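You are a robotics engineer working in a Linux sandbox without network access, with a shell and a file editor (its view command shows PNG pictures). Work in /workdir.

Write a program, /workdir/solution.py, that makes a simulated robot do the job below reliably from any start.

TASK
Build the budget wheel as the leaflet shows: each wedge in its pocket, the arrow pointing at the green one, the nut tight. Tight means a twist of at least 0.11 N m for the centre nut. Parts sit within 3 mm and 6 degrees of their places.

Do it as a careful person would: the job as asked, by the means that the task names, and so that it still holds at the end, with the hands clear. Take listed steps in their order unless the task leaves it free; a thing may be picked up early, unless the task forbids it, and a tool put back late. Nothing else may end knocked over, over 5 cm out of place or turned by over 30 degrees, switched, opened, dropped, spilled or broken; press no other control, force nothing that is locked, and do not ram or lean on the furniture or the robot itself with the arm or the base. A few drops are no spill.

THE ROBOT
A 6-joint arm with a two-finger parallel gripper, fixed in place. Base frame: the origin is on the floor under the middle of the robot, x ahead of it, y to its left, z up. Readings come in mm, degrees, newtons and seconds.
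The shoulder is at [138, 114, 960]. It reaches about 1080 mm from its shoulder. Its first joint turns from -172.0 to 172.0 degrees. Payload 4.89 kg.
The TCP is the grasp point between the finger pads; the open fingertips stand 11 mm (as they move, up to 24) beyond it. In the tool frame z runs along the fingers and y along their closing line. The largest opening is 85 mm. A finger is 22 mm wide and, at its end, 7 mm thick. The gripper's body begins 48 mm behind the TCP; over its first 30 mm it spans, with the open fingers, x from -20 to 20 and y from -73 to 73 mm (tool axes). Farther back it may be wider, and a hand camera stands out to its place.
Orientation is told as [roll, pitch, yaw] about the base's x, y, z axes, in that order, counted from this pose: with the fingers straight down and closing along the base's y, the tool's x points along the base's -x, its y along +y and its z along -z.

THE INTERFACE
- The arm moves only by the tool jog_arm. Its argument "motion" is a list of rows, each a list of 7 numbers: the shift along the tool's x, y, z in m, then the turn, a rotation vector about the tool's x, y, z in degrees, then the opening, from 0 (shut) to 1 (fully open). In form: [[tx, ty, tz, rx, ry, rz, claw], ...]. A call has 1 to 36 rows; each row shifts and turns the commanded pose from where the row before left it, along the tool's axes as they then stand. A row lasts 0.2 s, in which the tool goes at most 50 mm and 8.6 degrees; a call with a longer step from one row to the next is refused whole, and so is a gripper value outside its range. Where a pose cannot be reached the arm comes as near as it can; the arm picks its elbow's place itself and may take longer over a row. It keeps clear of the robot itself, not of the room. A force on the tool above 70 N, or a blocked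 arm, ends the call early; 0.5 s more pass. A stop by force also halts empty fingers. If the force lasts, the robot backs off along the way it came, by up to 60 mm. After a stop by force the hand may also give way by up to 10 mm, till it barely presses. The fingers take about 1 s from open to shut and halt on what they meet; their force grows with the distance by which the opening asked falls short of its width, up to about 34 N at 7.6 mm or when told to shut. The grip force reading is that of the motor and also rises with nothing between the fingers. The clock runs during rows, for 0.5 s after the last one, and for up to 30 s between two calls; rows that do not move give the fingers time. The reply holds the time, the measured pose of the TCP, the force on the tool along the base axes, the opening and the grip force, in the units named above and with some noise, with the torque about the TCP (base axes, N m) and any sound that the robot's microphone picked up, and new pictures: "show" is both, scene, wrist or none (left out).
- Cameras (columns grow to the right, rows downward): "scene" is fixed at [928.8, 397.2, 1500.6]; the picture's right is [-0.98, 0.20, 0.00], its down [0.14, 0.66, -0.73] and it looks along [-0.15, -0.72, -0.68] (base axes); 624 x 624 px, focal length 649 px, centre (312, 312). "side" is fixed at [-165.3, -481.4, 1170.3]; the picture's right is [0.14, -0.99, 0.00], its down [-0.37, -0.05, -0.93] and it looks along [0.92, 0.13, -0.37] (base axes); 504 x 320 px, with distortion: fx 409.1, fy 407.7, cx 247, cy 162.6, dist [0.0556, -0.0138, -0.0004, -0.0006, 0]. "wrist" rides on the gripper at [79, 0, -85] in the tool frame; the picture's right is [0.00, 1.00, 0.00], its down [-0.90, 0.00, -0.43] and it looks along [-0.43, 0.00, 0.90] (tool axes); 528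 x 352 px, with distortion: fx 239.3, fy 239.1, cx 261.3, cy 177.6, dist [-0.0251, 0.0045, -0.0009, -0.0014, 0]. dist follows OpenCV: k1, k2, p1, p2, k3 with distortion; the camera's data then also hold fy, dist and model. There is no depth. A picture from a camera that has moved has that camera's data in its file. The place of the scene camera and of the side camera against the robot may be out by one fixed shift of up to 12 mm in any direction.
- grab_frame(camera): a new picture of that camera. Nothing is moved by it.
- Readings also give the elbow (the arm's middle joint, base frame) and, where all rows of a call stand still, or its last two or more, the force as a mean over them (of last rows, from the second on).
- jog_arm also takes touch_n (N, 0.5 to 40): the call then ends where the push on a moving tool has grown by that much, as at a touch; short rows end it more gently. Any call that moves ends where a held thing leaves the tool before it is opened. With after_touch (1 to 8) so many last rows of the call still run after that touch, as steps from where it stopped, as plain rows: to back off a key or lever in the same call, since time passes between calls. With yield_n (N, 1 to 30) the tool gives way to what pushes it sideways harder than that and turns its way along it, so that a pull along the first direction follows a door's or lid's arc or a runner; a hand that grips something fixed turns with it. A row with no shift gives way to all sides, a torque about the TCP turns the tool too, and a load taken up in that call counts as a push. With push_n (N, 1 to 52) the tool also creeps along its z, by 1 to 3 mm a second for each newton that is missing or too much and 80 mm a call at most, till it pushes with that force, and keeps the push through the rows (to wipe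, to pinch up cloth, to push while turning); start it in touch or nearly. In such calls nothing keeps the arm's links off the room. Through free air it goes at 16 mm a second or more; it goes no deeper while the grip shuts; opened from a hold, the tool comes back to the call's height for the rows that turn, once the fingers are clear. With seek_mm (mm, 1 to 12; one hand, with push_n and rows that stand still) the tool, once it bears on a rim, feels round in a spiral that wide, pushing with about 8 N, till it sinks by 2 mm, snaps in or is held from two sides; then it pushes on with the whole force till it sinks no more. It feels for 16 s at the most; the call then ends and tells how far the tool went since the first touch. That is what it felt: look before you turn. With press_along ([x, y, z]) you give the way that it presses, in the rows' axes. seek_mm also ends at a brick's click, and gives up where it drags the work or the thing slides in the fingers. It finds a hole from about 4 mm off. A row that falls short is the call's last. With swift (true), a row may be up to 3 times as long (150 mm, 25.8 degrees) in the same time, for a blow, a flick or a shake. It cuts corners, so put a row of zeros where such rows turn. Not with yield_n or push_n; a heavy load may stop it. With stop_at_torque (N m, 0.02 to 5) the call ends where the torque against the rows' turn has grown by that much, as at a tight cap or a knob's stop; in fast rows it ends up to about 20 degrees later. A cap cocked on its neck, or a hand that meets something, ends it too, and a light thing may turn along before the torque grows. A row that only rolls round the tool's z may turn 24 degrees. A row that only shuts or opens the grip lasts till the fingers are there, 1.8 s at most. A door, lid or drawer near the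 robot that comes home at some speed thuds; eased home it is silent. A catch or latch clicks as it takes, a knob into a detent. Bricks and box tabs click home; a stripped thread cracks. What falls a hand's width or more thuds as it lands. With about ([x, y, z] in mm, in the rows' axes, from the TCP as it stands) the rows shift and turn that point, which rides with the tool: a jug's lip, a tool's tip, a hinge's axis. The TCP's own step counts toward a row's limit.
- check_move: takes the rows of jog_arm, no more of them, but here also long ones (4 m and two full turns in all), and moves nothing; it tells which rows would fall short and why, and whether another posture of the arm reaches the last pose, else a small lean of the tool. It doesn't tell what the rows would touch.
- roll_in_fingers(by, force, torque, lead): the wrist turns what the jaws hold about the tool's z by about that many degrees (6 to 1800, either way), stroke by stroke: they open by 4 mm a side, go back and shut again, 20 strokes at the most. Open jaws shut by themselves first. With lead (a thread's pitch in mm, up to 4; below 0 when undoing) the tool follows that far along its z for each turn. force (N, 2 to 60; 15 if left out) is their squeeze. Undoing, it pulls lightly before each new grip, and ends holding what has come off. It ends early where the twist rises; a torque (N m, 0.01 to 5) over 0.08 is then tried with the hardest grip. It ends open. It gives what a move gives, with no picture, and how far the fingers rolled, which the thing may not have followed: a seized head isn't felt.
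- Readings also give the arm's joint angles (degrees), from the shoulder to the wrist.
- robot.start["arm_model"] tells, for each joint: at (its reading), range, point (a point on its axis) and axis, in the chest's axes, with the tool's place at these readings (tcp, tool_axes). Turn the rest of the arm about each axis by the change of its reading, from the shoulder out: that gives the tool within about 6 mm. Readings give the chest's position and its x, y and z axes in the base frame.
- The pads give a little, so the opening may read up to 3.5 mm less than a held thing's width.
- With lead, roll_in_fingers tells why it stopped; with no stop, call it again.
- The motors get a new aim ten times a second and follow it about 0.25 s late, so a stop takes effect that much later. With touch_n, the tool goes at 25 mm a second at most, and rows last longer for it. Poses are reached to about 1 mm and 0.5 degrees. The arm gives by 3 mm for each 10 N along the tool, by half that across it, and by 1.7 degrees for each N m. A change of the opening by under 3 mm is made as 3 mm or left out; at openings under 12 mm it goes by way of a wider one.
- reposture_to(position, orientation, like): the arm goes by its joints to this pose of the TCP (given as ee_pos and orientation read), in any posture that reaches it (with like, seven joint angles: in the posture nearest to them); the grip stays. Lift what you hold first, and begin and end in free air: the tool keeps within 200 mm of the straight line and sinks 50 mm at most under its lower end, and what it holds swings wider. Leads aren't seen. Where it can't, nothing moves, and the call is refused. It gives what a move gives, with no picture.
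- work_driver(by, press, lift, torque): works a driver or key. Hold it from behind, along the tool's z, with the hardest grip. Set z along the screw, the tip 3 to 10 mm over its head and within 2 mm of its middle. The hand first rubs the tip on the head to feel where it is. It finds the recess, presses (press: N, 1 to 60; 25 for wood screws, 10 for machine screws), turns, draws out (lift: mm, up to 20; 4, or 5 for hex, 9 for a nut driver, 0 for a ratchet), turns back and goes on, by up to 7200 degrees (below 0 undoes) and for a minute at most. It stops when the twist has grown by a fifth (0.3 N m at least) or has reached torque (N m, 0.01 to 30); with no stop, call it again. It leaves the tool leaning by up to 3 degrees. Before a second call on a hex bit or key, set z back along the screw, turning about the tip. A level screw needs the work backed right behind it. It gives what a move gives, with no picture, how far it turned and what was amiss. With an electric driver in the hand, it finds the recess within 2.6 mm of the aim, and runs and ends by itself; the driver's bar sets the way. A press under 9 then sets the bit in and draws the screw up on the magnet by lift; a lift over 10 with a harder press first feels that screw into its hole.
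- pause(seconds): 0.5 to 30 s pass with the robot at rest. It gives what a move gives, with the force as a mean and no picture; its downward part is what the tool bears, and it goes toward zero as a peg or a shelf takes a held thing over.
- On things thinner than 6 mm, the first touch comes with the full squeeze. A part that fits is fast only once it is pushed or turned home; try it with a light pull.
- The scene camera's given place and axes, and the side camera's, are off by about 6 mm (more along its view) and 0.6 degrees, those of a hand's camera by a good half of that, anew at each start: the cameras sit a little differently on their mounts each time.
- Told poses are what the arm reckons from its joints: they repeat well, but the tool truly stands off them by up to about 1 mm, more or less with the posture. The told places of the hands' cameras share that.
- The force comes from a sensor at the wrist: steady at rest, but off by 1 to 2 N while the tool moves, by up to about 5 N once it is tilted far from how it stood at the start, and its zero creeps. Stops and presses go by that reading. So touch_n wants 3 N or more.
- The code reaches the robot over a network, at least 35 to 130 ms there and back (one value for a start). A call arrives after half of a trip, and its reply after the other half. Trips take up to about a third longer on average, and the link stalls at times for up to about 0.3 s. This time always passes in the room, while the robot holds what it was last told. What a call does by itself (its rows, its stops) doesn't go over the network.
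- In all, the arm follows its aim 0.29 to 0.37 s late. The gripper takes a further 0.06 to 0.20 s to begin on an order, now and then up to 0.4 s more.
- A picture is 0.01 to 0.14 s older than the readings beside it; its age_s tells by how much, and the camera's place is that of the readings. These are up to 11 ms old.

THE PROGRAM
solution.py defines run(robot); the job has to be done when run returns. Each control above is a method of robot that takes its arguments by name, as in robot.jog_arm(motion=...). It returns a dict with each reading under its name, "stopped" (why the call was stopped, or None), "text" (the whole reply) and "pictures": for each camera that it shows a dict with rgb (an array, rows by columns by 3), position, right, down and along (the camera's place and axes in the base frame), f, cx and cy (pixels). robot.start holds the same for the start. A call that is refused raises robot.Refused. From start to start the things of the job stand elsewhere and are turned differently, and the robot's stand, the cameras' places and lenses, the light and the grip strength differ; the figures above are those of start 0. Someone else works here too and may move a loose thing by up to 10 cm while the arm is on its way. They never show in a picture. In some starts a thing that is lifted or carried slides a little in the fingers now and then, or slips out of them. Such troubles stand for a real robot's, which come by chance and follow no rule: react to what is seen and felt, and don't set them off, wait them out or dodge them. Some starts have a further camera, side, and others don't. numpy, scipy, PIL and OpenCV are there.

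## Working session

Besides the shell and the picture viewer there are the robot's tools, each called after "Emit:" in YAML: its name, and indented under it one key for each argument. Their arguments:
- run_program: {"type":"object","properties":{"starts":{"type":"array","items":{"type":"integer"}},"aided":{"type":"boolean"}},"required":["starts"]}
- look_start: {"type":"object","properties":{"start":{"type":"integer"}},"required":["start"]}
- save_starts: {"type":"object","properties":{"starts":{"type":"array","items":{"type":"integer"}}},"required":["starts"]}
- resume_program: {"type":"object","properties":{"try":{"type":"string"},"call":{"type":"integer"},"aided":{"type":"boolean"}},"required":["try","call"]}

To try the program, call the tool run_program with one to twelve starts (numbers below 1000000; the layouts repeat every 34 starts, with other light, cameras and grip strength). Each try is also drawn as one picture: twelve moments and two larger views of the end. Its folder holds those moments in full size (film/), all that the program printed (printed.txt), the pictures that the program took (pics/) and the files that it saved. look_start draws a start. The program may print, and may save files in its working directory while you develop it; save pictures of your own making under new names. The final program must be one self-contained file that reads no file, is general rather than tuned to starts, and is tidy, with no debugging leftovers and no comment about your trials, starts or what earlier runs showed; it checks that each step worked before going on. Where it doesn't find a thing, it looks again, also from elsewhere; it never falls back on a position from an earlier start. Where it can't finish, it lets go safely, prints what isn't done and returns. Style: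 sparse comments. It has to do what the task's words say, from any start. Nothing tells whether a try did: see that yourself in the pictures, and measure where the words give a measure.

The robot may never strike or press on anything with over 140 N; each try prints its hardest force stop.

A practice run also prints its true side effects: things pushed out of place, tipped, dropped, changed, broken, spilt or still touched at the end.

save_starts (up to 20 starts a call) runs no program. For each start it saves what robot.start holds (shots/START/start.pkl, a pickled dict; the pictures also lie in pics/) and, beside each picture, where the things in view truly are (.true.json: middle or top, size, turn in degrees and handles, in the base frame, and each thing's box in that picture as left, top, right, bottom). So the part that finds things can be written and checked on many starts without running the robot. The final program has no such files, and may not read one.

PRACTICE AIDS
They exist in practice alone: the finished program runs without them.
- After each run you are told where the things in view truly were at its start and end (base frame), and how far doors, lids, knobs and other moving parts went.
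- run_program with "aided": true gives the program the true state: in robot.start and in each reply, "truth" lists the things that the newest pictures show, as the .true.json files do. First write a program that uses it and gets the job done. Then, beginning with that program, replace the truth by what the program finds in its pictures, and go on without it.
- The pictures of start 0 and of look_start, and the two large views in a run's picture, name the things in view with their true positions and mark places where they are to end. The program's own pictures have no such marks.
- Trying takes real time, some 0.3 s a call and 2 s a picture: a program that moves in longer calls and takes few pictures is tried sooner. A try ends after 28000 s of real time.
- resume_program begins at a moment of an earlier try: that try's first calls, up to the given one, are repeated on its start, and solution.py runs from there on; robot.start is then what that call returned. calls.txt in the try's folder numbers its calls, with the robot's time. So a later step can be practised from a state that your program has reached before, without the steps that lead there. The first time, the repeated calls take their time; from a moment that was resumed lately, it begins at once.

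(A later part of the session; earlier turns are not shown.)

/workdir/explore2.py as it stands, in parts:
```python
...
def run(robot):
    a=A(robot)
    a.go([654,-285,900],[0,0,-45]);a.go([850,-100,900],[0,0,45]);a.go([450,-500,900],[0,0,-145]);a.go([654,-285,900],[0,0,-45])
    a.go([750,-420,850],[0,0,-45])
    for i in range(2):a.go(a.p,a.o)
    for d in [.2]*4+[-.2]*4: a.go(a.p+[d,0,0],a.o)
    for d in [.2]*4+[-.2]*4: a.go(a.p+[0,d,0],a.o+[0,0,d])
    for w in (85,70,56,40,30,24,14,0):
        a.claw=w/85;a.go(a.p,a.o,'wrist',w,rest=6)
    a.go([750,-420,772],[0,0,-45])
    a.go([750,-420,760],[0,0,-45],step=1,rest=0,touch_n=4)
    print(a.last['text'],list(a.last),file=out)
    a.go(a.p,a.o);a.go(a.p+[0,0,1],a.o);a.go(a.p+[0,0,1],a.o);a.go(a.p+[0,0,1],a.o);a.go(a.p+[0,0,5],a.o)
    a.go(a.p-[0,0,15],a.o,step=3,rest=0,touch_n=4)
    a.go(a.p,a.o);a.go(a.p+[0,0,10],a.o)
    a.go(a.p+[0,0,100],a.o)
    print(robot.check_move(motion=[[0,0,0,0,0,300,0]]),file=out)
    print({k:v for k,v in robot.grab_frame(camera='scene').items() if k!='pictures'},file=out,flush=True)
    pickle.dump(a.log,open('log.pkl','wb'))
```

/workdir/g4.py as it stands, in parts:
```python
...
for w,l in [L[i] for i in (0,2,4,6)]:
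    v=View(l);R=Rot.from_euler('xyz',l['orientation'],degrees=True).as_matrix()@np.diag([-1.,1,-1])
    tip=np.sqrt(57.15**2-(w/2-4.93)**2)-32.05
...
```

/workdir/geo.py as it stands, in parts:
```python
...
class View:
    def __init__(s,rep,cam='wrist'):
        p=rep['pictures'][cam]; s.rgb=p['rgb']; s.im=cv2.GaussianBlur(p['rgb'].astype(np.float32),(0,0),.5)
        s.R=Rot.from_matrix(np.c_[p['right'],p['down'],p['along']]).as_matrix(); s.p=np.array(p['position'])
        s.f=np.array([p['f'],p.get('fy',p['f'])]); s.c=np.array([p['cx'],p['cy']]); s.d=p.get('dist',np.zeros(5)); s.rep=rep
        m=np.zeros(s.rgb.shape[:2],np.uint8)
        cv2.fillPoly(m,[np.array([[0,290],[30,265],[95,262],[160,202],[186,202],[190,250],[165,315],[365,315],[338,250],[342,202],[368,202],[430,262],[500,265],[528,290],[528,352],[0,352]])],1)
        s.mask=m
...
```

```bash
mkdir -p /workdir/src; cd /workdir/src; cat > 1_model.py <<'EOF'
"""Builds the budget wheel: eight wedges, then the hub disc, the arrow and the nut.

Lengths are in mm, angles in degrees, poses are 4x4 matrices. The hand frame sits at the
TCP with z towards the wrist, y along the closing line and the camera on its -x side.
"""
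import cv2
import numpy as np
from numpy.linalg import inv, norm
from scipy.optimize import least_squares
from scipy.spatial import ConvexHull
from scipy.spatial.transform import Rotation

ORDER = ["blue", "orange", "purple", "green", "red", "teal", "yellow", "pink",
         "hub", "arrow", "nut"]

# Per cent of the wheel, anticlockwise. The board's x axis halves the green pocket.
SHARES = {"green": 14, "red": 12, "teal": 8, "yellow": 7, "pink": 5,
          "blue": 28, "orange": 16, "purple": 10}
DIVIDERS = 3.6 * (np.cumsum([0, *SHARES.values()]) - SHARES["green"] / 2)
POCKETS = dict(zip(SHARES, (DIVIDERS[:-1] + DIVIDERS[1:]) / 2))

# Ranges of hue, saturation and value, once the wood in a picture is scaled to WOOD.
WOOD = np.float32([0.5, 0.41, 0.315])
COLOURS = {
    "green": [(85, 152, 0.18, 1, 0.04, 9)],
    "red": [(-15, 14, 0.42, 1, 0.08, 9)],
    "teal": [(153, 198, 0.16, 1, 0.04, 9)],
    "yellow": [(39, 62, 0.46, 1, 0.12, 9)],
    "pink": [(-40, 8, 0.15, 0.52, 0.12, 9)],
    "blue": [(200, 250, 0.2, 1, 0.04, 9)],
    "orange": [(14, 28, 0.55, 1, 0.15, 9)],
    "purple": [(252, 318, 0.16, 1, 0.05, 9)],
    "hub": [(-40, 320, 0, 0.22, 0.25, 9)],
    "arrow": [(-40, 320, 0, 0.22, 0, 0.6), (-40, 320, 0, 0.6, 0, 0.13)],
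    "nut": [(31, 60, 0.52, 1, 0.05, 9), (40, 65, 0.25, 1, 0.6, 9)],
    "leaflet": [(-40, 320, 0, 0.23, 0.35, 9)],
}

DESK_HEIGHT = 740  # a usual desk; the true height is measured on the board
FLOOR, RIM, BOSS, SQUARE, STUD = 18, 25, 32, 51, 64  # heights on the board
KNOB_RADIUS = 75  # from the wheel's middle
CARRY = 70
TIGHT = 0.2  # N m


class Trouble(Exception):
    """A step did not work."""


# ---------------------------------------------------------------- geometry

def pose(x=0.0, y=0.0, z=0.0, yaw=0.0, pitch=0.0, roll=0.0):
    x, y, z, yaw, pitch, roll = np.broadcast_arrays(x, y, z, yaw, pitch, roll)
    out = np.zeros(x.shape + (4, 4))
    angles = np.stack([roll, pitch, yaw], -1)
    out[..., :3, :3] = Rotation.from_euler("xyz", angles, degrees=True).as_matrix()
    out[..., 3] = np.stack([x, y, z, np.ones(x.shape)], -1)
    return out


def unpack(frame):
    angles = Rotation.from_matrix(frame[:3, :3]).as_euler("xyz", degrees=True)
    return np.r_[frame[:3, 3], angles[::-1]]


def turned(frame, vectors):
    return vectors @ np.swapaxes(frame[..., :3, :3], -1, -2)


def placed(frame, points):
    return turned(frame, points) + frame[..., None, :3, 3]


def at_height(frame, z):
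    return pose(z=z - frame[2, 3]) @ frame


def wrap(angle):
    return (angle + 180) % 360 - 180


def tilt(frame):
    return np.degrees(np.arccos(np.clip(frame[2, 2], -1, 1)))


def gap(one, other):
    return norm(one[:2, 3] - other[:2, 3])


def grid(*axes):
    return [axis.ravel() for axis in np.meshgrid(*axes)]


def arc(radius, start=0.0, end=360.0, count=48):
    angles = np.radians(np.linspace(start, end, count + 1))
    return radius * np.c_[np.cos(angles), np.sin(angles)]


def box(x0, x1, y0, y1):
    return np.array([(x0, y0), (x1, y0), (x1, y1), (x0, y1), (x0, y0)], float)


def lifted(line, *heights):
    return np.vstack([np.c_[line, np.full(len(line), z)] for z in heights])


def edge(line, z, step=3.0):
    """Even samples along a line: rows of a point and the normal to its right."""
    line = np.asarray(line, float)
    legs = np.diff(line, axis=0)
    ends = np.cumsum(norm(legs, axis=1))
    count = max(2, round(ends[-1] / step))
    along = (np.arange(count) + 0.5) * ends[-1] / count
    leg = np.searchsorted(ends, along)
    way = legs[leg] / norm(legs[leg], axis=1)[:, None]
    points = line[leg + 1] - way * (ends[leg] - along)[:, None]
    return np.c_[lifted(points, z), way[:, 1], -way[:, 0], np.zeros(count)]


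class Solid:
    """A convex body."""

    def __init__(self, corners):
        hull = ConvexHull(corners)
        self.corners = hull.points[hull.vertices]
        self.planes = np.unique(hull.equations.round(5), axis=0)

    def heights(self, frame, points):
        return placed(inv(frame), points) @ self.planes[:, :3].T + self.planes[:, 3]

    def distance(self, frame, points):
        return self.heights(frame, points).max(-1).min()

    def hides(self, frame, points, eye, margin=0.8):
        near = self.heights(frame, points) - margin
        far = self.heights(frame, eye[None]) - margin
        cut = near / (near - far + 1e-12)
        enter = np.where(near >= far, cut, 0).max(1).clip(0)
        return enter < np.where(near < far, cut, 1).min(1).clip(max=1)


class Part:
    """A flat part. Its frame lies on its underside, beneath the knob or the hole."""

    def __init__(self, name, outline, thickness, width, tips, seat, entry, hole=None):
        self.name, self.thickness, self.seat = name, thickness, seat
        self.width = width  # between the fingers
        self.tips = tips  # height of the fingertips in the grip
        self.entry = entry  # height on the board where its close fit begins
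        self.round = name in ("hub", "nut")
        self.outline = edge(outline, thickness, 2.5)
        self.middle = self.outline[:, :3].mean(0)
        self.area = cv2.contourArea(np.float32(outline))
        self.solids = [Solid(lifted(outline, 0, thickness))]
        if hole is None:
            self.solids.append(Solid(lifted(arc(7, count=12), thickness, 34)))
            self.details = edge(arc(6.6), 32.8)
        else:
            self.details = edge(hole, thickness, 1.7)

    def edges(self, view, frame, window):
        """Edge samples to look for, and which of them darken along their normal."""
        base = self.outline - [0, 0, self.thickness, 0, 0, 0]
        top = placed(frame, self.outline[:, :3])
        pixels, normals = view.project_edges(frame, self.outline)
        side = ((view.project(placed(frame, base[:, :3])) - pixels) * normals).sum(1)
        seen = np.ones(len(top), bool)
        for knob in self.solids[1:]:
            seen = ~knob.hides(frame, top, view.eye)
        rest = np.vstack([base[seen & (side > max(3, 2 * window))], self.details])
        darkens = np.r_[side[seen] > 1.5, np.zeros(len(rest), bool)]
        return np.vstack([self.outline[seen], rest]), darkens

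    def votes(self, view, frames, margin):
        """For each pose and outline sample: 1 if the colour ends there, NaN if hidden."""
        samples = self.outline[::max(1, len(self.outline) // 32)]
        points, normals = placed(frames, samples[:, :3]), turned(frames, samples[:, 3:])
        facing = ((view.eye - points) * normals).sum(-1) > 0
        points = points - facing[..., None] * self.thickness * frames[:, None, :3, 2]
        return (view.sample(self.name, points - margin * normals)
                - view.sample(self.name, points + margin * normals))


def wedge(name):
    half, inset, inner, outer = 1.8 * SHARES[name], 1.8, 16.2, 96.0
    end = half - np.degrees(np.arcsin(inset / outer))
    nose = (inner * np.sin(np.radians(half)) - inset) / np.cos(np.radians(half))
    outline = np.vstack([(inner, -nose), arc(outer, -end, end, 24), (inner, nose), (inner, -nose)])
    seat = pose(yaw=POCKETS[name]) @ pose(KNOB_RADIUS + 0.2, 0, FLOOR)
    return Part(name, outline - (KNOB_RADIUS, 0), 13, 14, 16, seat, BOSS)


ARROW = np.array([(-22, -12), (12, -12), (50, 0), (12, 12), (-22, 12), (-22, -12)], float)
PARTS = {name: wedge(name) for name in SHARES}
PARTS["hub"] = Part("hub", arc(28), 10, 56, 2, pose(z=BOSS), SQUARE, arc(7.4))
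PARTS["arrow"] = Part("arrow", ARROW, 10, 24, 2, pose(z=BOSS + 10), SQUARE,
                      box(-5.5, 5.5, -5.5, 5.5))
PARTS["nut"] = Part("nut", arc(14.5), 16, 30, 4, pose(z=BOSS + 20), STUD, arc(4.2))


class Board:
    """The round board with the parts that are on it so far."""

    solids = [Solid(lifted(arc(105), 0, RIM)),
              Solid(lifted(arc(15.5, count=16), FLOOR, BOSS - 1)),
              Solid(lifted(box(-5, 5, -5, 5), BOSS, STUD))]

    def __init__(self):
        self.parts = {}
        lines = [edge(arc(104.85, count=180), RIM, 6), edge(arc(97, count=180), RIM, 8),
                 edge(arc(15.5), BOSS)]
        for start, end in zip(DIVIDERS, DIVIDERS[1:]):
            inner, outer = (arc(radius, start + 3, end - 3) for radius in (81.05, 90.65))
            lines += [edge(band, FLOOR + 0.2, 6) for band in (inner, outer)]
            lines += [edge([inner[i], outer[i]], FLOOR + 0.2) for i in (0, -1)]
            for side in (-1.05, 1.05):
                wall = placed(pose(yaw=start), np.array([(25, side, 0), (78, side, 0)]))
                lines.append(edge(wall[:, :2], 23.6, 6))
        self.lines = np.vstack(lines)

    def edges(self, view, frame, window):
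        eye = placed(inv(frame), view.eye[None])[0]
        covers = [(solid, pose()) for solid in self.solids[1:]] + bodies(self.parts)
        groups = [(self.lines, None)]
        for name, seat in self.parts.items():
            top = PARTS[name].outline[::4]
            top = np.c_[placed(seat, top[:, :3]), turned(seat, top[:, 3:])]
            groups.append((top, PARTS[name].solids[0]))
        seen = []
        for samples, own in groups:
            for solid, place in covers:
                if solid is not own:
                    samples = samples[~solid.hides(place, samples[:, :3], eye)]
            seen.append(samples)
        samples = np.vstack(seen)
        return samples, np.zeros(len(samples), bool)

    def votes(self, view, frames, margin):
        """For each pose: whether the colours run round the wheel as they should."""
        votes = []
        for name, start, end in zip(SHARES, DIVIDERS, DIVIDERS[1:]):
            z = FLOOR + PARTS[name].thickness * (name in self.parts)
            band, rim = (placed(frames, lifted(arc(radius, start + 6, end - 6, 3), z))
                         for radius in (86, 98 + margin))
            votes.append(view.sample(name, band) - np.nan_to_num(view.sample(name, rim)))
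        return np.concatenate(votes, -1)


class Leaflet:
    """The leaning leaflets, from the bottom corner at the free end of their row."""

    solids = [Solid([(x, y, z) for y in (0, 900) for x, z in ((0, 0), (135, 268), (200, 0))])]

    @staticmethod
    def votes(view, frames, margin):
        front = np.linspace((0, 8, 0), (0, 300, 0), 18)
        side = np.linspace((4, 0, 7), (60, 0, 113), 12)
        inwards = margin * np.repeat([(0.47, 0, 0.88), (0, 1, 0)], (18, 12), axis=0)
        points = np.vstack([front, side])
        return (view.sample("leaflet", placed(frames, points + inwards))
                - view.sample("leaflet", placed(frames, points - 2 * inwards)))


def bodies(places):
    """The solids of the named things, each with its pose."""
    things = {**PARTS, "board": Board, "leaflet": Leaflet}
    return [(solid, frame) for name, frame in places.items() for solid in things[name].solids]


def fingertips(opening):
    """How far the fingertips stand beyond the TCP."""
    return np.sqrt(57.15 ** 2 - (opening / 2 - 4.93) ** 2) - 32.05


def finger_blocks(opening):
    """Corners of the pads, fingers, links and palm in the hand frame."""
    y, z = opening / 2, -fingertips(opening)
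    profiles = [
        (11, [(y, z), (y + 7.5, z), (y + 7.5, z + 38), (y, z + 38)]),
        (13, [(y + 7, z + 18), (y + 11, z + 19), (y + 18, z + 45), (y + 7, z + 45)]),
        (19.5, [(y + 5, z + 43), (y + 20, z + 44), (y + 36, z + 52), (63, 78), (5, 78)]),
        (26, [(0, 60), (30, 60), (40, 75), (0, 75)])]
    return [np.array([(x, side * a, b) for x in (-half, half) for a, b in profile])
            for half, profile in profiles for side in (-1, 1)]


def hand_points(opening):
    """Points on the fingers, the camera and the wrist, for clearance checks."""
    points = [np.linspace(*np.split(block, 2), 5).reshape(-1, 3)
              for block in finger_blocks(opening)]
    points += [lifted(box(-108, -62, -20, 20), 72, 125), lifted(box(30, 64, -20, 20), 90, 140),
               lifted(arc(46, count=12), 80, 120, 160), lifted(arc(60, count=12), 195, 240)]
    return np.vstack(points)


def clearance(points, obstacles):
    points = points.reshape(-1, 3)
    return min((solid.distance(frame, points) for solid, frame in obstacles), default=np.inf)


EOF
cat > 2_vision.py <<'EOF'
# ---------------------------------------------------------------- vision

def hand_pose(reply):
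    return pose(*reply["ee_pos"], *reply["orientation"][::-1])


class View:
    """One picture with its camera. mount corrects the camera's told pose."""

    def __init__(self, reply, camera, mount):
        data = reply["pictures"][camera]
        self.image = cv2.GaussianBlur(np.float32(data["rgb"]), (0, 0), 0.5)
        self.focal = np.array([data["f"], data.get("fy", data["f"])])
        self.centre = np.array([data["cx"], data["cy"]])
        self.distortion = np.array(data.get("dist", np.zeros(5)), float)
        self.told = pose(*data["position"])
        axes = np.c_[data["right"], data["down"], data["along"]]
        self.told[:3, :3] = Rotation.from_matrix(axes).as_matrix()
        self.set_mount(mount)
        self.hand = hand_pose(reply)

        hue, saturation, value = cv2.split(cv2.cvtColor(self.image / 255, cv2.COLOR_RGB2HSV))
        wood = (abs(hue - 30) < 18) & (abs(saturation - 0.38) < 0.18) & (value > 0.2)
        shade = np.median(self.image[wood], 0) if wood.mean() > 0.02 else 255 * WOOD
        self.hsv = cv2.cvtColor(self.image * (WOOD / shade), cv2.COLOR_RGB2HSV)
        self.hsv[..., 0] = (self.hsv[..., 0] + 40) % 360 - 40

        self.blind = np.ones(self.image.shape[:2], np.uint8)
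        self.blind[2:-2, 2:-2] = 0
        self.masks = {}
        if camera == "wrist":
            for block in finger_blocks(reply["grip_width"]):
                self.cover(placed(self.hand, block))

    def set_mount(self, mount):
        self.frame = self.told @ mount
        self.eye = self.frame[:3, 3]

    def cover(self, corners):
        hull = cv2.convexHull(np.int32(self.project(corners).round()))
        cv2.fillConvexPoly(self.blind, hull, 1)
        cv2.polylines(self.blind, [hull], True, 1, 3)
        self.masks = {}

    def project(self, points):
        local = (points - self.eye) @ self.frame[:3, :3]
        depth = np.maximum(local[..., 2], 1)
        x, y = local[..., 0] / depth, local[..., 1] / depth
        k1, k2, p1, p2, k3 = self.distortion
        r2 = np.minimum(x * x + y * y, 3)
        scale = 1 + r2 * (k1 + r2 * (k2 + r2 * k3)) + 2 * (p1 * y + p2 * x)
        return np.stack([x * scale + p2 * r2, y * scale + p1 * r2], -1) * self.focal + self.centre

    def project_edges(self, frame, samples):
        points = placed(frame, samples[:, :3])
        pixels = self.project(points)
        tangents = turned(frame, np.cross([0, 0, 0.1], samples[:, 3:]))
        way = self.project(points + tangents) - pixels
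        return pixels, way[:, ::-1] * (-1, 1) / (norm(way, axis=1)[:, None] + 1e-12)

    def on_plane(self, pixels, z):
        flat = (np.reshape(pixels, (-1, 1, 2)) - self.centre) / self.focal
        flat = cv2.undistortPoints(flat, np.eye(3), self.distortion)[:, 0]
        rays = turned(self.frame, lifted(flat, 1))
        return self.eye + rays * ((z - self.eye[2]) / np.minimum(rays[:, 2:], -1e-3))

    def mask(self, colour):
        if colour not in self.masks:
            found = [cv2.inRange(self.hsv, np.float64(span[::2]), np.float64(span[1::2]))
                     for span in COLOURS[colour]]
            self.masks[colour] = np.where(self.blind, np.nan, np.any(found, 0))
        return self.masks[colour]

    def lookup(self, layer, pixels):
        x, y = np.moveaxis((pixels + 0.5).astype(int), -1, 0)
        return layer[y.clip(0, layer.shape[0] - 1), x.clip(0, layer.shape[1] - 1)]

    def sample(self, colour, points):
        return self.lookup(self.mask(colour), self.project(points))

    def blobs(self, colour, z):
        """Patches of a colour as they would lie at a height: area, middle and outline."""
        mask = cv2.morphologyEx(np.uint8(self.mask(colour) == 1), cv2.MORPH_OPEN, np.ones((2, 2)))
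        found = []
        for contour in cv2.findContours(mask, cv2.RETR_EXTERNAL, cv2.CHAIN_APPROX_NONE)[0]:
            if cv2.contourArea(contour) > 12:
                outline = np.float32(self.on_plane(contour - 0.5, z)[:, :2])
                m = cv2.moments(outline)
                found.append((m["m00"], np.array([m["m10"], m["m01"]]) / (m["m00"] + 1e-9), outline))
        return sorted(found, key=lambda blob: -blob[0])

    def seek_edges(self, thing, frame, window, covers=()):
        """Pairs a thing's visible edge samples with the picture's edges near them."""
        samples, darkens = thing.edges(self, frame, window)
        pixels, normals = self.project_edges(frame, samples)
        steps = np.arange(-window - 1, window + 1.01, 0.25)
        lines = np.float32(pixels[:, None] + normals[:, None] * steps[:, None])
        seen = ~self.lookup(self.blind, lines).any(1)
        for solid, place in covers:
            seen &= ~solid.hides(place, placed(frame, samples[:, :3]), self.eye)
        colours = cv2.remap(self.image, lines[..., 0], lines[..., 1], cv2.INTER_CUBIC)
        change = colours[:, 4:] - colours[:, :-4]
        slope = norm(np.where(darkens[:, None, None], np.minimum(change, 0), change), axis=2)
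        steps, inner = steps[4:-4], slope[:, 2:-2]
        peaks = inner * (inner >= slope[:, 1:-3]) * (inner >= slope[:, 3:-1])
        best = (peaks * np.exp(-0.5 * (steps / window) ** 2)).argmax(1)
        rows = np.arange(len(best))
        before, top, after = (slope[rows, best + k] for k in (0, 2, 4))
        shift = 0.25 * (after - before) / np.maximum(2 * top - before - after, 1e-6)
        found = pixels + normals * (steps[best] + shift.clip(-0.25, 0.25))[:, None]
        good = seen & (peaks[rows, best] > 5)
        return Pairs(self, samples[good, :3], found[good], normals[good], seen.sum())


class Pairs:
    """Model points and the edges found for them in one view."""

    def __init__(self, view, points, pixels, normals, sought):
        self.view, self.points, self.pixels, self.normals = view, points, pixels, normals
        self.sought = sought

    def misses(self, frame):
        return ((self.view.project(placed(frame, self.points)) - self.pixels) * self.normals).sum(1)

    def agreement(self, frame):
        return (abs(self.misses(frame)) < 0.7).sum() / max(self.sought, 25)


def softened(misses, scale):
    """Residuals under a Cauchy loss; neighbouring samples share their errors."""
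    return np.sign(misses) * np.sqrt(np.log1p((misses / scale) ** 2)) * scale / 0.5


def fit(views, thing, frame, spread, windows=(4, 2.5, 1.5, 1.25), covers=(), prior=None):
    """Fits a pose to edges. spread is the doubt in x, y, z, yaw, pitch and roll."""
    prior = frame if prior is None else prior
    spread = np.array(spread, float)
    state = unpack(inv(prior) @ frame) / spread
    for window in windows:
        pairs = [view.seek_edges(thing, frame, window, covers) for view in views]

        def residuals(trial):
            guess = prior @ pose(*trial * spread)
            misses = np.concatenate([pair.misses(guess) for pair in pairs])
            return np.r_[softened(misses, window / 4), trial]

        state = least_squares(residuals, state + 1e-3, method="lm", max_nfev=120).x
        frame = prior @ pose(*state * spread)
    weights = [pair.sought + 1e-3 for pair in pairs]
    return frame, np.average([pair.agreement(frame) for pair in pairs], weights=weights)


def likeness(views, thing, frames, margin):
    """How well the colours in the views bear out each pose, up to 1."""
    frames = np.reshape(frames, (-1, 4, 4))
    votes = np.concatenate([thing.votes(view, frames, margin) for view in views], -1)
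    least = 0.4 * votes.shape[1] / len(views)
    return np.nansum(votes, 1) / np.maximum(np.isfinite(votes).sum(1), least)


def match(views, thing, spot, z, anchor, yaws, margin=2.0):
    """The best level pose that puts the thing's anchor point near a spot."""
    reach = np.arange(-12, 13, 4)
    x, y, yaw = grid(reach, reach, yaws)
    frames = pose(spot[0] + x, spot[1] + y, z, yaw) @ pose(-anchor[0], -anchor[1])
    scores = likeness(views, thing, frames, 2 * margin)
    for step in (2, 1):
        x, y, yaw = grid(*[step * np.arange(-2, 3)] * 3)
        frames = frames[scores.argmax()] @ pose(x, y, 0, 1.5 * yaw)
        scores = sum(likeness(views, thing, frames, k * margin) for k in (0.6, 1.5)) / 2
    return scores.max(), frames[scores.argmax()]


def distinct(spots, apart):
    kept = []
    for spot in spots:
        if all(norm(spot - other) > apart for other in kept):
            kept.append(spot)
    return kept


def best_of(found, least):
    score, frame = max(found, key=lambda item: item[0], default=(-1, None))
    return frame if score >= least else None


def find_board(view, board, z):
    found = []
    for name in ("blue", "orange", "green", "red", "purple"):
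        anchor = arc(78, POCKETS[name])[0]
        spots = [spot for area, spot, _ in view.blobs(name, z + RIM) if 80 < area < 14000]
        found += [match([view], board, spot, z, anchor, np.arange(0, 360, 6)) for spot in spots[:8]]
        if best_of(found, 0.85) is not None:
            break
    return best_of(found, 0.55)


def find_part(views, part, z, near, within):
    spots = [spot for view in views for area, spot, _ in view.blobs(part.name, z + 7)
             if 0.25 < area / part.area < 3.5 and norm(spot - near[:2, 3]) < within]
    yaws = [0] if part.round else np.arange(0, 360, 10)
    found = [match(views, part, spot, z, part.middle, yaws) for spot in distinct(spots, 8)[:25]]
    return best_of(found, 0.55)


def find_leaflet(views, board):
    z = board[2, 3]
    corners = [corner for view in views for area, _, outline in view.blobs("leaflet", z)
               if area > 5000 for corner in cv2.approxPolyDP(outline, 12, True)[:, 0]]
    corners.sort(key=lambda corner: norm(corner - board[:2, 3]))
    found = [match(views, Leaflet, corner, z, (0, 0), np.arange(0, 360, 3), 3.0)
             for corner in distinct(corners, 10)[:14]]
    return best_of(found, 0.6)


def solve_mount(pairs, board):
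    """The hand camera's mounting error and the board's pose, from several views of it."""
    spread = np.array([5, 5, 5, 0.6, 0.6, 0.6, 30, 30, 10, 10])

    def residuals(state, scale):
        for pair in pairs:
            pair.view.set_mount(pose(*state[:6]))
        misses = np.concatenate([pair.misses(board @ pose(*state[6:])) for pair in pairs])
        return np.r_[softened(misses, scale), state / spread]

    state = np.zeros(10)
    for scale in (5, 1, 0.4):
        state = least_squares(residuals, state, args=(scale,), max_nfev=40).x
    return pose(*state[:6]), board @ pose(*state[6:])


EOF
cat 1_model.py 2_vision.py > ../vis.py; cd ..; cat > t1.py <<'EOF'
from vis import *
import pickle,json,time
np.set_printoptions(precision=2,suppress=True,linewidth=200)
b=Board();out=[]
for i in range(34):
    d=pickle.load(open(f'shots/{i}/start.pkl','rb'));t=json.load(open(f'shots/{i}/pics/000_scene.true.json'))['things'][0]
    t0=time.time();v=View(d,'scene',pose());f=find_board(v,b,740)
    out.append('%d:%s'%(i,None if f is None else '%.0fmm %.0fdeg %.2f %.1fs'%(norm(f[:2,3]-t['centre'][:2]),wrap(unpack(f)[3]-t['yaw']),likeness([v],b,f,2)[0],time.time()-t0)))
print(out)
L=pickle.load(open('runs/003_start0/log.pkl','rb'))
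pairs=[]
for t,l in L[2:10]:
    v=View(l,'wrist',pose());f=find_board(v,b,740);f2,q=fit([v],b,f,(9,9,9,5,1,1),(6,4,2.5,1.5,1.25));print(unpack(f),unpack(f2),round(q,2))
    pairs.append(v.seek_edges(b,f2,1.25))
m,B=solve_mount(pairs,f);print(unpack(m),unpack(B),np.array([p.agreement(B) for p in pairs]))
vs=[View(l,'wrist',m) for t,l in L[:3]]
t0=time.time();print('leaf',unpack(find_leaflet(vs,B)),unpack(pose(1070,-243,740,-45)@pose(-96.5,-210)),time.time()-t0)
for n,i in zip('yellow red hub orange purple pink green blue teal nut arrow'.split(),range(10,54,4)):
    t0=time.time();p=PARTS[n];f=find_part(vs,p,740,B,650);t0=time.time()-t0
    print(n,None if f is None else (unpack(f)[[0,1,3]],likeness(vs,p,f,2)),round(t0,1),end=' ')
    for k in (0,1):
        v=View(L[i+k][1],'wrist',m);g=find_part([v],p,740,v.hand,150)
        if g is not None: g2,q=fit([v],p,g,(5,5,.7,10,.1,.1));print('|',unpack(g2)[:4],round(q,2),likeness([v],p,g2,2),end='')
    print()
EOF
python3 t1.py
```

```text
['0:4mm -0deg 1.00 0.2s', '1:8mm -2deg 0.78 0.8s', '2:26mm 0deg 0.72 0.7s', '3:9mm -0deg 1.00 0.2s', '4:16mm 1deg 1.00 0.2s', '5:17mm 0deg 1.00 0.2s', '6:5mm 1deg 0.81 0.8s', '7:23mm 0deg 1.00 0.2s', '8:None', '9:6mm 1deg 0.97 0.3s', '10:20mm -1deg 1.00 0.2s', '11:10mm 0deg 1.00 0.2s', '12:18mm 0deg 1.00 0.3s', '13:8mm 0deg 1.00 0.3s', '14:4mm 0deg 1.00 0.2s', '15:20mm 0deg 1.00 0.2s', '16:47mm 0deg 0.84 0.7s', '17:13mm -0deg 1.00 0.3s', '18:20mm -1deg 0.91 0.4s', '19:7mm 1deg 1.00 0.2s', '20:7mm -2deg 0.75 0.7s', '21:35mm 1deg 0.97 0.3s', '22:18mm 0deg 1.00 0.2s', '23:14mm 1deg 0.97 0.2s', '24:16mm 0deg 1.00 0.2s', '25:28mm -2deg 0.69 0.8s', '26:14mm 1deg 1.00 0.3s', '27:5mm -0deg 1.00 0.2s', '28:12mm 0deg 0.78 0.8s', '29:17mm -1deg 0.78 0.7s', '30:21mm 0deg 0.84 0.7s', '31:2mm 0deg 1.00 0.2s',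 '32:10mm 0deg 1.00 0.2s', '33:34mm 0deg 1.00 0.2s']
[ 648.64 -278.81  740.   -123.      0.      0.  ] [ 650.45 -281.54  734.63 -123.41   -0.12   -0.45] 0.98
[ 649.08 -278.79  740.   -124.5     0.      0.  ] [ 651.28 -281.65  734.56 -123.41   -0.21   -0.27] 0.98
[ 658.79 -279.27  740.   -124.5     0.      0.  ] [ 657.87 -282.39  734.6  -123.44    0.22   -0.18] 0.96
[ 647.68 -288.81  740.   -124.5     0.      0.  ] [ 650.42 -288.03  734.74 -123.4    -0.35    0.21] 0.97
[ 648.57 -279.44  740.   -124.5     0.      0.  ] [ 651.37 -281.65  734.5  -123.41   -0.18   -0.24] 0.98
[ 648.  -278.7  740.  -123.     0.     0. ] [ 650.07 -280.27  736.94 -123.28   -0.28   -0.33] 0.99
[ 646.65 -278.67  740.   -123.      0.      0.  ] [ 649.31 -280.52  737.06 -123.28   -0.31   -0.32] 0.99
[ 644.45 -274.03  740.   -126.      0.      0.  ] [ 644.06 -274.18  740.67 -124.61    0.47   -0.75] 0.42
[-2.31  5.47 -3.04 -0.48  0.51 -0.28] [ 654.1  -285.24  740.08 -122.77    0.      0.  ] [0.98 0.98 0.96 0.97 0.98 0.99 0.98 0.23]
leaf [ 858.19 -329.21  740.08  -43.5     0.      0.  ] [ 853.27 -323.26  740.    -45.      0.      0.  ] 1.003910779953003
yellow (array([ 811.21, -112.22,  -38.5 ]), array([0.72])) 0.0 | [ 811.64 -112.17  740.46  -36.93] 0.98 [1.]| [ 811.87 -112.2   740.16  -36.95] 0.98 [0.93]
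red (array([860.69, -13.74, 160.  ]), array([0.88])) 0.1 | [861.   -15.54 739.46 159.89] 0.98 [1.]| [860.61 -15.57 739.83 159.86] 0.97 [1.]
hub (array([989.87, -56.88,  -4.5 ]), array([0.82])) 0.1 | [988.34 -58.46 740.84   1.29] 1.0 [1.]| [988.41 -58.22 740.68  -8.04] 1.0 [1.]
orange (array([ 897.5 , -174.26,   40.  ]), array([0.74])) 0.0 | [ 896.04 -175.31  740.17   40.33] 0.98 [1.]| [ 896.03 -175.05  740.39   40.31] 0.96 [1.]
purple (array([ 513.76, -385.87,   24.5 ]), array([0.85])) 0.0 | [ 513.46 -384.95  739.52   24.86] 1.0 [1.]| [ 513.93 -385.14  739.1    25.04] 0.95 [1.]
pink (array([ 360.11, -476.8 ,  167.  ]), array([0.8])) 0.1 | [ 358.31 -475.92  740.45  167.05] 0.96 [0.92]| [ 358.19 -476.27  740.13  167.07] 0.98 [0.89]
green (array([ 476.52, -590.96,  -23.  ]), array([0.87])) 0.1 | [ 474.96 -590.1   738.63  -22.23] 0.98 [1.]| [ 475.39 -589.83  739.41  -22.21] 0.92 [0.94]
blue None 0.1 | [ 561.15 -718.46  739.57 -136.4 ] 1.0 [1.]| [ 561.13 -718.26  740.2  -136.26] 0.89 [1.]
teal (array([ 616.71, -557.92,   53.  ]), array([0.54])) 0.1 | [ 613.42 -554.97  739.51   54.37] 1.0 [0.95]| [ 613.57 -555.34  739.7    54.44] 1.0 [0.93]
nut (array([ 682.39, -600.03,   -3.  ]), array([0.52])) 0.1 | [ 678.18 -599.47  739.91   -9.23] 0.84 [1.]| [ 678.61 -599.69  739.71   13.43] 0.85 [1.]
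arrow (array([1154.57, -310.26,  -11.5 ]), array([0.63])) 0.5 | [ 607.17 -467.76  739.59 -137.82] 0.99 [0.74]| [ 676.93 -490.8   738.97 -136.67] 0.98 [0.97]
```

```bash
cd /workdir/src; python3 - <<'EOF'
s=open('1_model.py').read()
a=s.index("            band, rim = (placed(frames");b=s.index("        return np.concatenate(votes, -1)")
s=s[:a]+'''            for radius in (84, 88):
                band = lifted(arc(radius, start + 5, end - 5, 2), z)
                votes.append(view.sample(name, placed(frames, band)))
'''+s[b:]
open('1_model.py','w').write(s)
s=open('2_vision.py').read()
s=s.replace("for step in (2, 1):","for step in (2, 2, 1):")
open('2_vision.py','w').write(s)
EOF
cat > 3_arm.py <<'EOF'
# ---------------------------------------------------------------- arm

class Arm:
    TO_TOOL = np.array([-1, 1, -1])

    def __init__(self, robot):
        self.robot, self.reply = robot, robot.start
        self.opening = robot.start["grip_width"]
        model = robot.start["arm_model"]
        self.foot = np.array(model["point"][0][:2])
        self.sideways = (np.array(model["tcp"][:2]) - self.foot) @ model["axis"][1][:2]

    @property
    def hand(self):
        return hand_pose(self.reply)

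    def heading(self, frame):
        """The first joint's angle with the hand over this place."""
        x, y = frame[:2, 3] - self.foot
        return np.degrees(np.arctan2(y, x) - np.arcsin(min(1, self.sideways / np.hypot(x, y))))

    def twist(self, frame):
        return wrap(unpack(frame)[3] - self.heading(frame))

    def path(self, start, goals, step=35.0):
        """Poses along straight legs, turning the way that the wrist's range allows."""
        frames = [start]
        for goal in goals:
            one, other = unpack(frames[-1]), unpack(goal)
            one[3] = self.heading(frames[-1]) + self.twist(frames[-1])
            other[3] = self.heading(goal) + self.twist(goal)
            count = int(max(norm((other - one)[:3]) / step, norm((other - one)[3:]) / 7.5)) + 1
            frames += list(pose(*np.linspace(one, other, count + 1)[1:].T))
        return np.array(frames)

    def jog(self, steps, **options):
        """Runs relative hand poses as rows; returns why they were stopped, if they were."""
        rows = [[*self.TO_TOOL * step[:3, 3] / 1000,
                 *self.TO_TOOL * Rotation.from_matrix(step[:3, :3]).as_rotvec(degrees=True),
                 min(1, self.opening / 85)] for step in steps]
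        for first in range(0, len(rows), 36):
            motion = np.array(rows[first:first + 36]).tolist()
            self.reply = self.robot.jog_arm(motion=motion, **options)
            if self.reply["stopped"]:
                return self.reply["stopped"]
        return None

    def follow(self, goals, step, rest, **options):
        frames = self.path(self.hand, goals, step)
        return self.jog([*(inv(frames[:-1]) @ frames[1:]), *[pose()] * rest], **options)

    def move(self, *goals, step=35.0):
        stopped = self.follow(goals, step, 1)
        if stopped:
            raise Trouble(stopped)
        if norm((self.hand - goals[-1])[:3, 3]) > 12:
            raise Trouble("a pose was out of reach")

    def lift(self, by, step=20.0):
        self.move(pose(z=by) @ self.hand, step=step)

    def settle(self, goal, within=0.35, lever=40.0):
        """Homes in on a pose. The joints stick, so each try starts with a small detour."""
        for attempt in range(10):
            error = inv(self.hand) @ goal
            x, y, z, *angles = unpack(error)
            miss = max(np.hypot(x, y), abs(z) / 4, lever * np.radians(np.abs(angles).max()))
            if miss < within * (1 + 0.06 * attempt):
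                return
            detour = pose(1.5, 1.5, 1.5, 1) if miss < 1.5 else pose()
            gain = 0.75 if miss < 1.5 else 1.0
            stopped = self.jog([detour, inv(detour) @ pose(*gain * unpack(error)), pose()])
            if stopped:
                raise Trouble(stopped)

    def lower(self, by, step=1.5, way=(0, 0, 1), force=4.0):
        """Goes straight down until something is touched; tells whether it was."""
        count = int(abs(by) / step) + 1
        shift = turned(inv(self.hand), np.multiply(way, -by / count))
        return bool(self.jog([pose(*shift)] * count, touch_n=force))

    def set_opening(self, opening):
        self.opening = opening
        self.jog([pose()] * 3)
        return self.reply["grip_width"]


EOF
cat > 4_job.py <<'EOF'
# ---------------------------------------------------------------- the job

class Builder:
    def __init__(self, robot):
        self.robot, self.arm = robot, Arm(robot)
        self.mount = pose()
        self.table = DESK_HEIGHT
        self.board = Board()
        self.places = {}  # last seen poses of the board, the leaflet and the loose parts
        self.held = None  # the held part's pose in the hand frame

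    def look(self, camera="wrist"):
        reply = {**self.arm.reply, **self.robot.grab_frame(camera=camera)}
        return View(reply, camera, self.mount if camera == "wrist" else pose())

    def above(self, frame, height, yaw=0.0, pitch=0.0, ahead=0.0):
        """A hand pose over a place, by default with the camera on the robot's side."""
        spot = pose(*frame[:2, 3], self.table + height, self.arm.heading(frame) + yaw)
        return spot @ pose(ahead, pitch=pitch)

    def room(self, hands, opening):
        """The least distance between the hand and the leaflet."""
        leaflet = {name: frame for name, frame in self.places.items() if name == "leaflet"}
        return clearance(placed(hands, hand_points(opening)), bodies(leaflet))

    def travel(self, goal, step=35.0):
        """Goes to a pose above the parts, round the leaflet."""
        start = self.arm.hand
        level = self.table + CARRY + 20
        up, over = (at_height(end, max(level, end[2, 3])) for end in (start, goal))
        routes = [[up, over, goal]]
        if "leaflet" in self.places:
            leaflet = self.places["leaflet"]
            out, back = (pose(*-leaflet[:3, 0] * max(0, 110 + (inv(leaflet) @ end)[0, 3])) @ end
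                         for end in (up, over))
            routes.append([up, out, back, over, goal])
        route = max(routes, key=lambda way: min(
            25, self.room(self.arm.path(start, way), self.arm.opening)))
        self.arm.move(*route, step=step)

    # ------------------------------------------------------------ finding things

    def sight_board(self):
        """Finds the board roughly and ends with the hand high over it."""
        arm = self.arm
        arm.move(at_height(arm.hand, max(arm.hand[2, 3], self.table + 310)))
        sweep = [pose(yaw=arm.heading(arm.hand) + turn) @ pose(600) for turn in (10, -25, 45, -60)]
        for source in [*(c for c in self.robot.start["pictures"] if c != "wrist"), *sweep]:
            fixed = isinstance(source, str)
            guess = find_board(self.look(source), self.board, self.table) if fixed else source
            if guess is None:
                continue
            arm.move(self.above(guess, 310, ahead=-40))
            board = find_board(self.look(), self.board, self.table)
            if board is not None:
                self.places["board"] = board
                return
        raise Trouble("the board was not found")

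    def calibrate(self):
        """Measures the hand camera's mount and the table's height on the board."""
        stations = [(190, 0, 0, 0), (120, -90, 0, 0), (120, 90, 0, 0), (110, 0, 0, 0),
                    (95, 0, 25, 35), (100, 0, -22, -35)]
        for _ in range(4):
            self.sight_board()
            pairs = []
            for station in stations:
                self.travel(self.above(self.places["board"], *station))
                view = self.look()
                rough = find_board(view, self.board, self.table)
                if rough is None:
                    break
                if gap(rough, self.places["board"]) > 22:
                    self.places["board"], pairs = rough, []
                fits = [fit([view], self.board, rough, (9, 9, 9, 5, 1, 1), (first, 4, 2.5, 1.5))
                        for first in (4, 7)]
                frame, agreement = max(fits, key=lambda result: result[1])
                if agreement > 0.7:
                    pairs.append(view.seek_edges(self.board, frame, 1.25))
                    self.mount, self.places["board"] = solve_mount(pairs, self.places["board"])
            board = self.places["board"]
            if len(pairs) == len(stations) and min(p.agreement(board) for p in pairs) > 0.7:
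                self.table = board[2, 3]
                return
            self.mount = pose()
        raise Trouble("the hand camera could not be calibrated")

    def survey(self, yaw=0.0, ahead=0.0):
        """Looks over the table from high up and notes where the loose parts lie."""
        board = self.places["board"]
        self.arm.opening = 85
        self.arm.move(at_height(self.arm.hand, self.table + 320))
        views = []
        for turn, more in ((-24, 50), (-12, 90), (0, -40), (10, 90), (22, 20)):
            spot = pose(yaw=turn) @ board
            spot = self.above(spot, 320, ahead=min(ahead + more, 830 - gap(spot, pose())))
            self.arm.move(spot @ pose(pitch=-8) @ pose(yaw=yaw))
            views.append(self.look())
        if "leaflet" not in self.places:
            leaflet = find_leaflet(views, board)
            if leaflet is not None:
                self.places["leaflet"] = leaflet
        for name in ORDER:
            if name not in self.board.parts:
                frame = find_part(views, PARTS[name], self.table, self.on_table(board, 650))
                self.places.pop(name, None)
                if frame is not None:
                    self.places[name] = frame

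    def on_table(self, near, within):
        """A test for spots where a loose part can lie."""
        def test(spot):
            if "leaflet" in self.places:
                x, y, _ = placed(inv(self.places["leaflet"]), lifted([spot], 0))[0]
                if x > -5 and y > -5:
                    return False
            return norm(spot - near[:2, 3]) < within
        return test

    def measure_part(self, part):
        view = self.look()
        rough = find_part([view], part, self.table, self.on_table(self.places[part.name], 170))
        if rough is None:
            return False
        frame, agreement = fit([view], part, rough, (5, 5, 0.4, 10, 0.05, 0.05))
        self.places[part.name] = frame
        return agreement > 0.6

    def measure_board(self, view, covers=()):
        frame = self.places["board"]
        for _ in range(2):
            frame, agreement = fit([view], self.board, frame, (3, 3, 0.6, 2, 0.08, 0.08),
                                   covers=covers, prior=pose(*frame[:2, 3], self.table,
                                                             unpack(frame)[3]))
            if agreement > 0.6:
                self.places["board"] = frame
                return True
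            frame = find_board(view, self.board, self.table)
            if frame is None:
                break
        return False

    def measure_held(self, view, part):
        """Updates the held part's pose in the hand; False if it isn't seen there."""
        expected = view.hand @ self.held
        frame, agreement = fit([view], part, expected, (2, 1, 0.4, 4, 0.5, 0.3))
        self.held = inv(view.hand) @ frame
        return agreement > 0.55

    # ------------------------------------------------------------ handling

    def obstacles(self, but):
        board = self.places["board"]
        built = {name: board @ seat for name, seat in self.board.parts.items()}
        things = {**self.places, **built}
        return bodies({name: things[name] for name in things if name not in (but, "leaflet")})

    def choose_grip(self, part):
        """The hand's pose on the part that leaves most room at both ends of the way."""
        frame, seat = self.places[part.name], self.places["board"] @ part.seat
        obstacles, opening = self.obstacles(part.name), part.width + 14
        points = hand_points(opening)

        def cost(grip):
            total = 3 * (self.arm.twist(frame @ grip) / 90) ** 2
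            for hand in [frame @ grip] + [seat @ grip] * (not part.round):
                total += 100 * max(0, abs(self.arm.twist(hand)) - 160)
                total += max(0, 25 - self.room(hand, opening)) ** 2
                total += 4 * max(0, 5 - clearance(placed(hand, points), obstacles)) ** 2
            if part.name in SHARES:
                total += ((abs(unpack(grip)[3]) - 85) / 25) ** 2
            return total

        yaws = np.arange(-110, 111, 10)
        if part.name not in SHARES:
            yaws = np.arange(0, 360, 10 if part.round else 180)
        return min(pose(z=part.tips + fingertips(part.width), yaw=yaws), key=cost)

    def approach(self, part):
        """Brings the open hand just over the part and returns the grip to take."""
        for attempt in range(4):
            if part.name not in self.places:
                self.survey(yaw=(0, 60, -60, 0)[attempt], ahead=(-60, 0, 0, 60)[attempt])
            if part.name not in self.places:
                continue
            self.arm.opening = part.width + 30
            grip = self.choose_grip(part)
            self.travel(pose(z=CARRY) @ self.places[part.name] @ grip)
            if not self.measure_part(part):
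                del self.places[part.name]
                continue
            before = self.places[part.name]
            grip = self.choose_grip(part)
            self.arm.opening = part.width + 14
            self.travel(pose(z=26) @ before @ grip)
            if self.measure_part(part) and gap(before, self.places[part.name]) < 6:
                return grip
        raise Trouble("it was not found")

    def pick(self, part):
        arm = self.arm
        grip = self.approach(part)
        frame = self.places[part.name]
        arm.settle(frame @ pose(z=26) @ grip, within=0.8)
        arm.lower((inv(frame @ grip) @ arm.hand)[2, 3], step=3, way=frame[:3, 2])
        if (inv(frame @ grip) @ arm.hand)[2, 3] > 3:
            arm.lift(30)
            raise Trouble("the fingers met something")
        width = arm.set_opening(0)
        if abs(width - part.width + 1) > 4:
            arm.set_opening(part.width + 14)
            raise Trouble("the grip missed")
        self.held = inv(arm.hand) @ frame
        self.held[1, 3] = 0
        arm.lift(CARRY)

    def aim(self, part, height):
        """The hand's pose that holds the part over its seat, this high above the table."""
        board = self.places["board"]
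        seat = board @ at_height(part.seat, height)
        hand = seat @ inv(self.held)
        if part.round:
            hand = seat @ pose(yaw=-self.arm.twist(hand)) @ inv(self.held)
        return hand

    def line_up(self, part):
        view = self.look()
        if not self.measure_held(view, part):
            raise Trouble("it is not where it was gripped")
        if not self.measure_board(view, bodies({part.name: view.hand @ self.held})):
            raise Trouble("the board has gone")

    def rise(self, part):
        """How far the held part stands above its seat."""
        return (inv(self.places["board"] @ part.seat) @ self.arm.hand @ self.held)[2, 3]

    def insert(self, part):
        arm = self.arm
        self.travel(self.aim(part, CARRY + 2), step=28)
        self.line_up(part)
        arm.settle(self.aim(part, CARRY), within=0.8)
        for attempt in range(5):
            arm.lower(arm.hand[2, 3] - self.aim(part, part.entry + 3)[2, 3], step=4)
            self.line_up(part)
            arm.settle(self.aim(part, part.entry + 3), 0.3, 10 if part.round else 50)
            arm.lower(self.rise(part) + 2)
            if self.rise(part) < 2 or part.name == "nut":
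                return
            arm.move(self.aim(part, part.entry + 4), step=5)
        raise Trouble("it would not go in")

    def release(self, part):
        self.arm.set_opening(part.width + 9)
        self.held = None
        self.arm.lift(45)

    def check_seat(self, part):
        """Looks whether the part lies in its place, and notes it as built if so."""
        self.arm.set_opening(70)
        view = self.look()
        seat = self.places["board"] @ part.seat
        if not self.measure_board(view, bodies({part.name: seat})):
            raise Trouble("the board has gone")
        seat = self.places["board"] @ part.seat
        covers = [(solid, frame) for solid, frame in self.obstacles(part.name)]
        frame, agreement = fit([view], part, seat, (2, 2, 1, 3, 1, 1), covers=covers)
        error = unpack(inv(seat) @ frame)
        print(part.name, "seat", error.round(2), round(agreement, 2))
        if agreement < 0.55 or norm(error[:3]) > 2.2:
            raise Trouble("it does not lie in its place")
        self.board.parts[part.name] = inv(self.places["board"]) @ frame
        self.places.pop(part.name, None)

    def fit_part(self, part):
        self.pick(part)
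        self.insert(part)
        if part.name == "nut":
            return
        self.release(part)
        self.check_seat(part)

    def build(self):
        self.calibrate()
        self.survey()
        for name in ORDER:
            self.fit_part(PARTS[name])


def run(robot):
    try:
        Builder(robot).build()
    except Trouble as trouble:
        print("Not done:", trouble)
EOF
cat > dev.py <<'EOF'


# ===== development wrapper
import pickle, traceback, functools
np.set_printoptions(precision=2, suppress=True, linewidth=200)
_out = open("out.txt", "w")
_S = {"n": 0, "pic": 0, "truth": {}, "log": [], "b": None, "states": {}, "ctx": []}
def log(*a):
    print("[%d p%d]" % (_S["n"], _S["pic"]), *a, file=_out, flush=True)
class _Robot:
    def __init__(s, r): s._r = r; s._note(r.start)
    def _note(s, rep):
        for t in rep.get("truth", []): _S["truth"][t["name"]] = t
    def __getattr__(s, k):
        f = getattr(s._r, k)
        if k in ("start", "Refused"): return f
        def g(**kw):
            b = _S["b"]
            st = dict(mount=b.mount, table=b.table, places=dict(b.places), parts=dict(b.board.parts), held=b.held, opening=b.arm.opening, ctx=list(_S["ctx"]))
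            _S["states"][_S["n"]] = st
            rep = f(**kw); _S["n"] += 1; s._note(rep)
            if rep.get("pictures"):
                _S["log"].append((st, {**b.arm.reply, **rep})); _S["pic"] = len(_S["log"]) - 1
            extra = [l for l in rep["text"].split("\n") if "sound" in l or "heard" in l or (rep["stopped"] and "as much as was asked" not in rep["stopped"] and "stopped" in l)]
            if extra: log("  !!", extra)
            return rep
        return g
_N = {"hub": "hub disc", "arrow": "pointer arrow", "nut": "centre nut", "board": "round budget board", "leaflet": "wheel leaflet"}
def _true(name):
    t = _S["truth"].get(_N.get(name, name + " wedge"))
    if t is None: return None
    off = {"hub": pose(0, 0, -5), "arrow": pose(-14, 0, -5), "nut": pose(0, 0, -8), "board": pose(0, 0, -32), "leaflet": pose(yaw=90) @ pose(-96.5, -210, -133)}.get(name, pose(19, 0, -17))
    return pose(*t["centre"], t["yaw"]) @ off, t["tilt"]
def _cmp(name, f):
    t = _true(name)
    return "" if t is None or f is None else "vs true %s tilt %s" % (unpack(inv(t[0]) @ f)[:4].round(1), t[1])
_fit = fit
def fit(*a, **k):
    r = _fit(*a, **k); _S["q"] = round(float(r[1]), 2); return r
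def _hook(cls, name, after):
    f = getattr(cls, name, None)
    if f is None: return
    def g(self, *a, **k):
        n0 = _S["n"]; _S["ctx"].append(name + "".join(":" + x.name for x in a if isinstance(x, Part)))
        try: r = f(self, *a, **k)
        except Trouble as e:
            if not hasattr(e, "seen"): e.seen = 1; log("TROUBLE", _S["ctx"], e)
            raise
        finally: _S["ctx"].pop()
        m = after(self, r, _S["n"] - n0, *a)
        if m: log(name, *m)
        return r
    setattr(cls, name, g)
_hook(Builder, "calibrate", lambda s, r, n: (unpack(s.mount), round(s.table, 2), _cmp("board", s.places["board"])))
_hook(Builder, "survey", lambda s, r, n, *a: ["\n      %s %s %s" % (k, unpack(v)[[0, 1, 3]].round(), _cmp(k, v)) for k, v in s.places.items()])
_hook(Builder, "measure_part", lambda s, r, n, p, *a: (p.name, r, _S["q"], unpack(s.places.get(p.name, pose())), _cmp(p.name, s.places.get(p.name))))
_hook(Builder, "measure_board", lambda s, r, n, *a: (r, _S["q"], unpack(s.places["board"])[:4]))
_hook(Builder, "measure_held", lambda s, r, n, v, p, *a: (r, _S["q"], unpack(s.held), _cmp(p.name, v.hand @ s.held)))
_hook(Builder, "pick", lambda s, r, n, p, *a: (p.name, unpack(s.held), s.arm.reply["grip_width"], s.arm.reply["grip_force"], "t", s.arm.reply["time"]))
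_hook(Builder, "rise", lambda s, r, n, p, *a: (round(r, 2), unpack(inv(s.places["board"] @ p.seat) @ s.arm.hand @ s.held), s.arm.reply["ft_force"]))
for _n in ("insert", "check_seat", "approach", "fit_part", "set_down", "screw", "study"): _hook(Builder, _n, lambda *a: None)
_hook(Arm, "settle", lambda s, r, n, g, *a: (n, unpack(inv(g) @ s.hand)) if n > 4 else None)
_init = Builder.__init__
def _i(self, robot): _init(self, robot); _S["b"] = self
Builder.__init__ = _i
_run = run
_print = print
def print(*a, **k):
    if "file" in k: _print(*a, **k)
    else: log("PRINT", *a)
def run(robot):
    try: globals().get("_main", _run)(_Robot(robot))
    except Exception: log(traceback.format_exc()); _print("CRASH")
    log("END", _S["b"].arm.reply["time"])
    pickle.dump((_S["log"], _S["states"]), open("log.pkl", "wb"))
EOF
cd ..; cat > mk.sh <<'EOF'
#!/bin/bash
cd /workdir; cat src/[1-4]_*.py > clean.py; cp clean.py vis.py
if [ "$1" = clean ]; then cp clean.py solution.py; else cat clean.py src/dev.py $1 > solution.py; fi
python3 -m py_compile solution.py
EOF
chmod +x mk.sh; ./mk.sh; python3 t1.py | head -1
```

```text
['0:4mm -0deg 0.88 0.2s', '1:None', '2:None', '3:8mm -0deg 0.75 0.9s', '4:16mm -0deg 0.83 0.9s', '5:16mm 0deg 1.00 0.2s', '6:5mm -4deg 0.58 0.9s', '7:24mm 0deg 0.79 0.9s', '8:None', '9:4mm 1deg 0.69 0.8s', '10:18mm -1deg 0.79 0.8s', '11:9mm 0deg 0.81 0.8s', '12:19mm 0deg 0.85 0.5s', '13:6mm -1deg 0.67 0.7s', '14:5mm 0deg 0.88 0.2s', '15:20mm 0deg 0.69 0.8s', '16:49mm 0deg 0.58 0.7s', '17:12mm 1deg 0.71 0.7s', '18:21mm -4deg 0.65 0.8s', '19:7mm 1deg 0.81 0.8s', '20:None', '21:36mm 1deg 0.79 0.8s', '22:19mm 0deg 0.77 0.8s', '23:15mm 1deg 0.73 0.8s', '24:16mm 0deg 0.88 0.2s', '25:None', '26:15mm 1deg 0.96 0.3s', '27:5mm -0deg 0.90 0.2s', '28:13mm -3deg 0.56 0.7s',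 '29:None', '30:21mm -2deg 0.60 0.7s', '31:3mm 0deg 0.85 0.7s', '32:8mm -1deg 0.98 0.2s', '33:32mm 0deg 0.79 0.8s']
Traceback (most recent call last):
    m, n = a.shape[-2:]
    ^^^^
ValueError: not enough values to unpack (expected 2, got 0)

During handling of the above exception, another exception occurred:

Traceback (most recent call last):
  File "/workdir/t1.py", line 13, in <module>
    v=View(l,'wrist',pose());f=find_board(v,b,740);f2,q=fit([v],b,f,(9,9,9,5,1,1),(6,4,2.5,1.5,1.25));print(unpack(f),unpack(f2),round(q,2))
                                                        ~~~^^^^^^^^^^^^^^^^^^^^^^^^^^^^^^^^^^^^^^^^^^
  File "/workdir/vis.py", line 438, in fit
    state = unpack(inv(prior) @ frame) / spread
                   ~~~^^^^^^^
numpy.linalg.LinAlgError: 0-dimensional array given. Array must be at least two-dimensional
```

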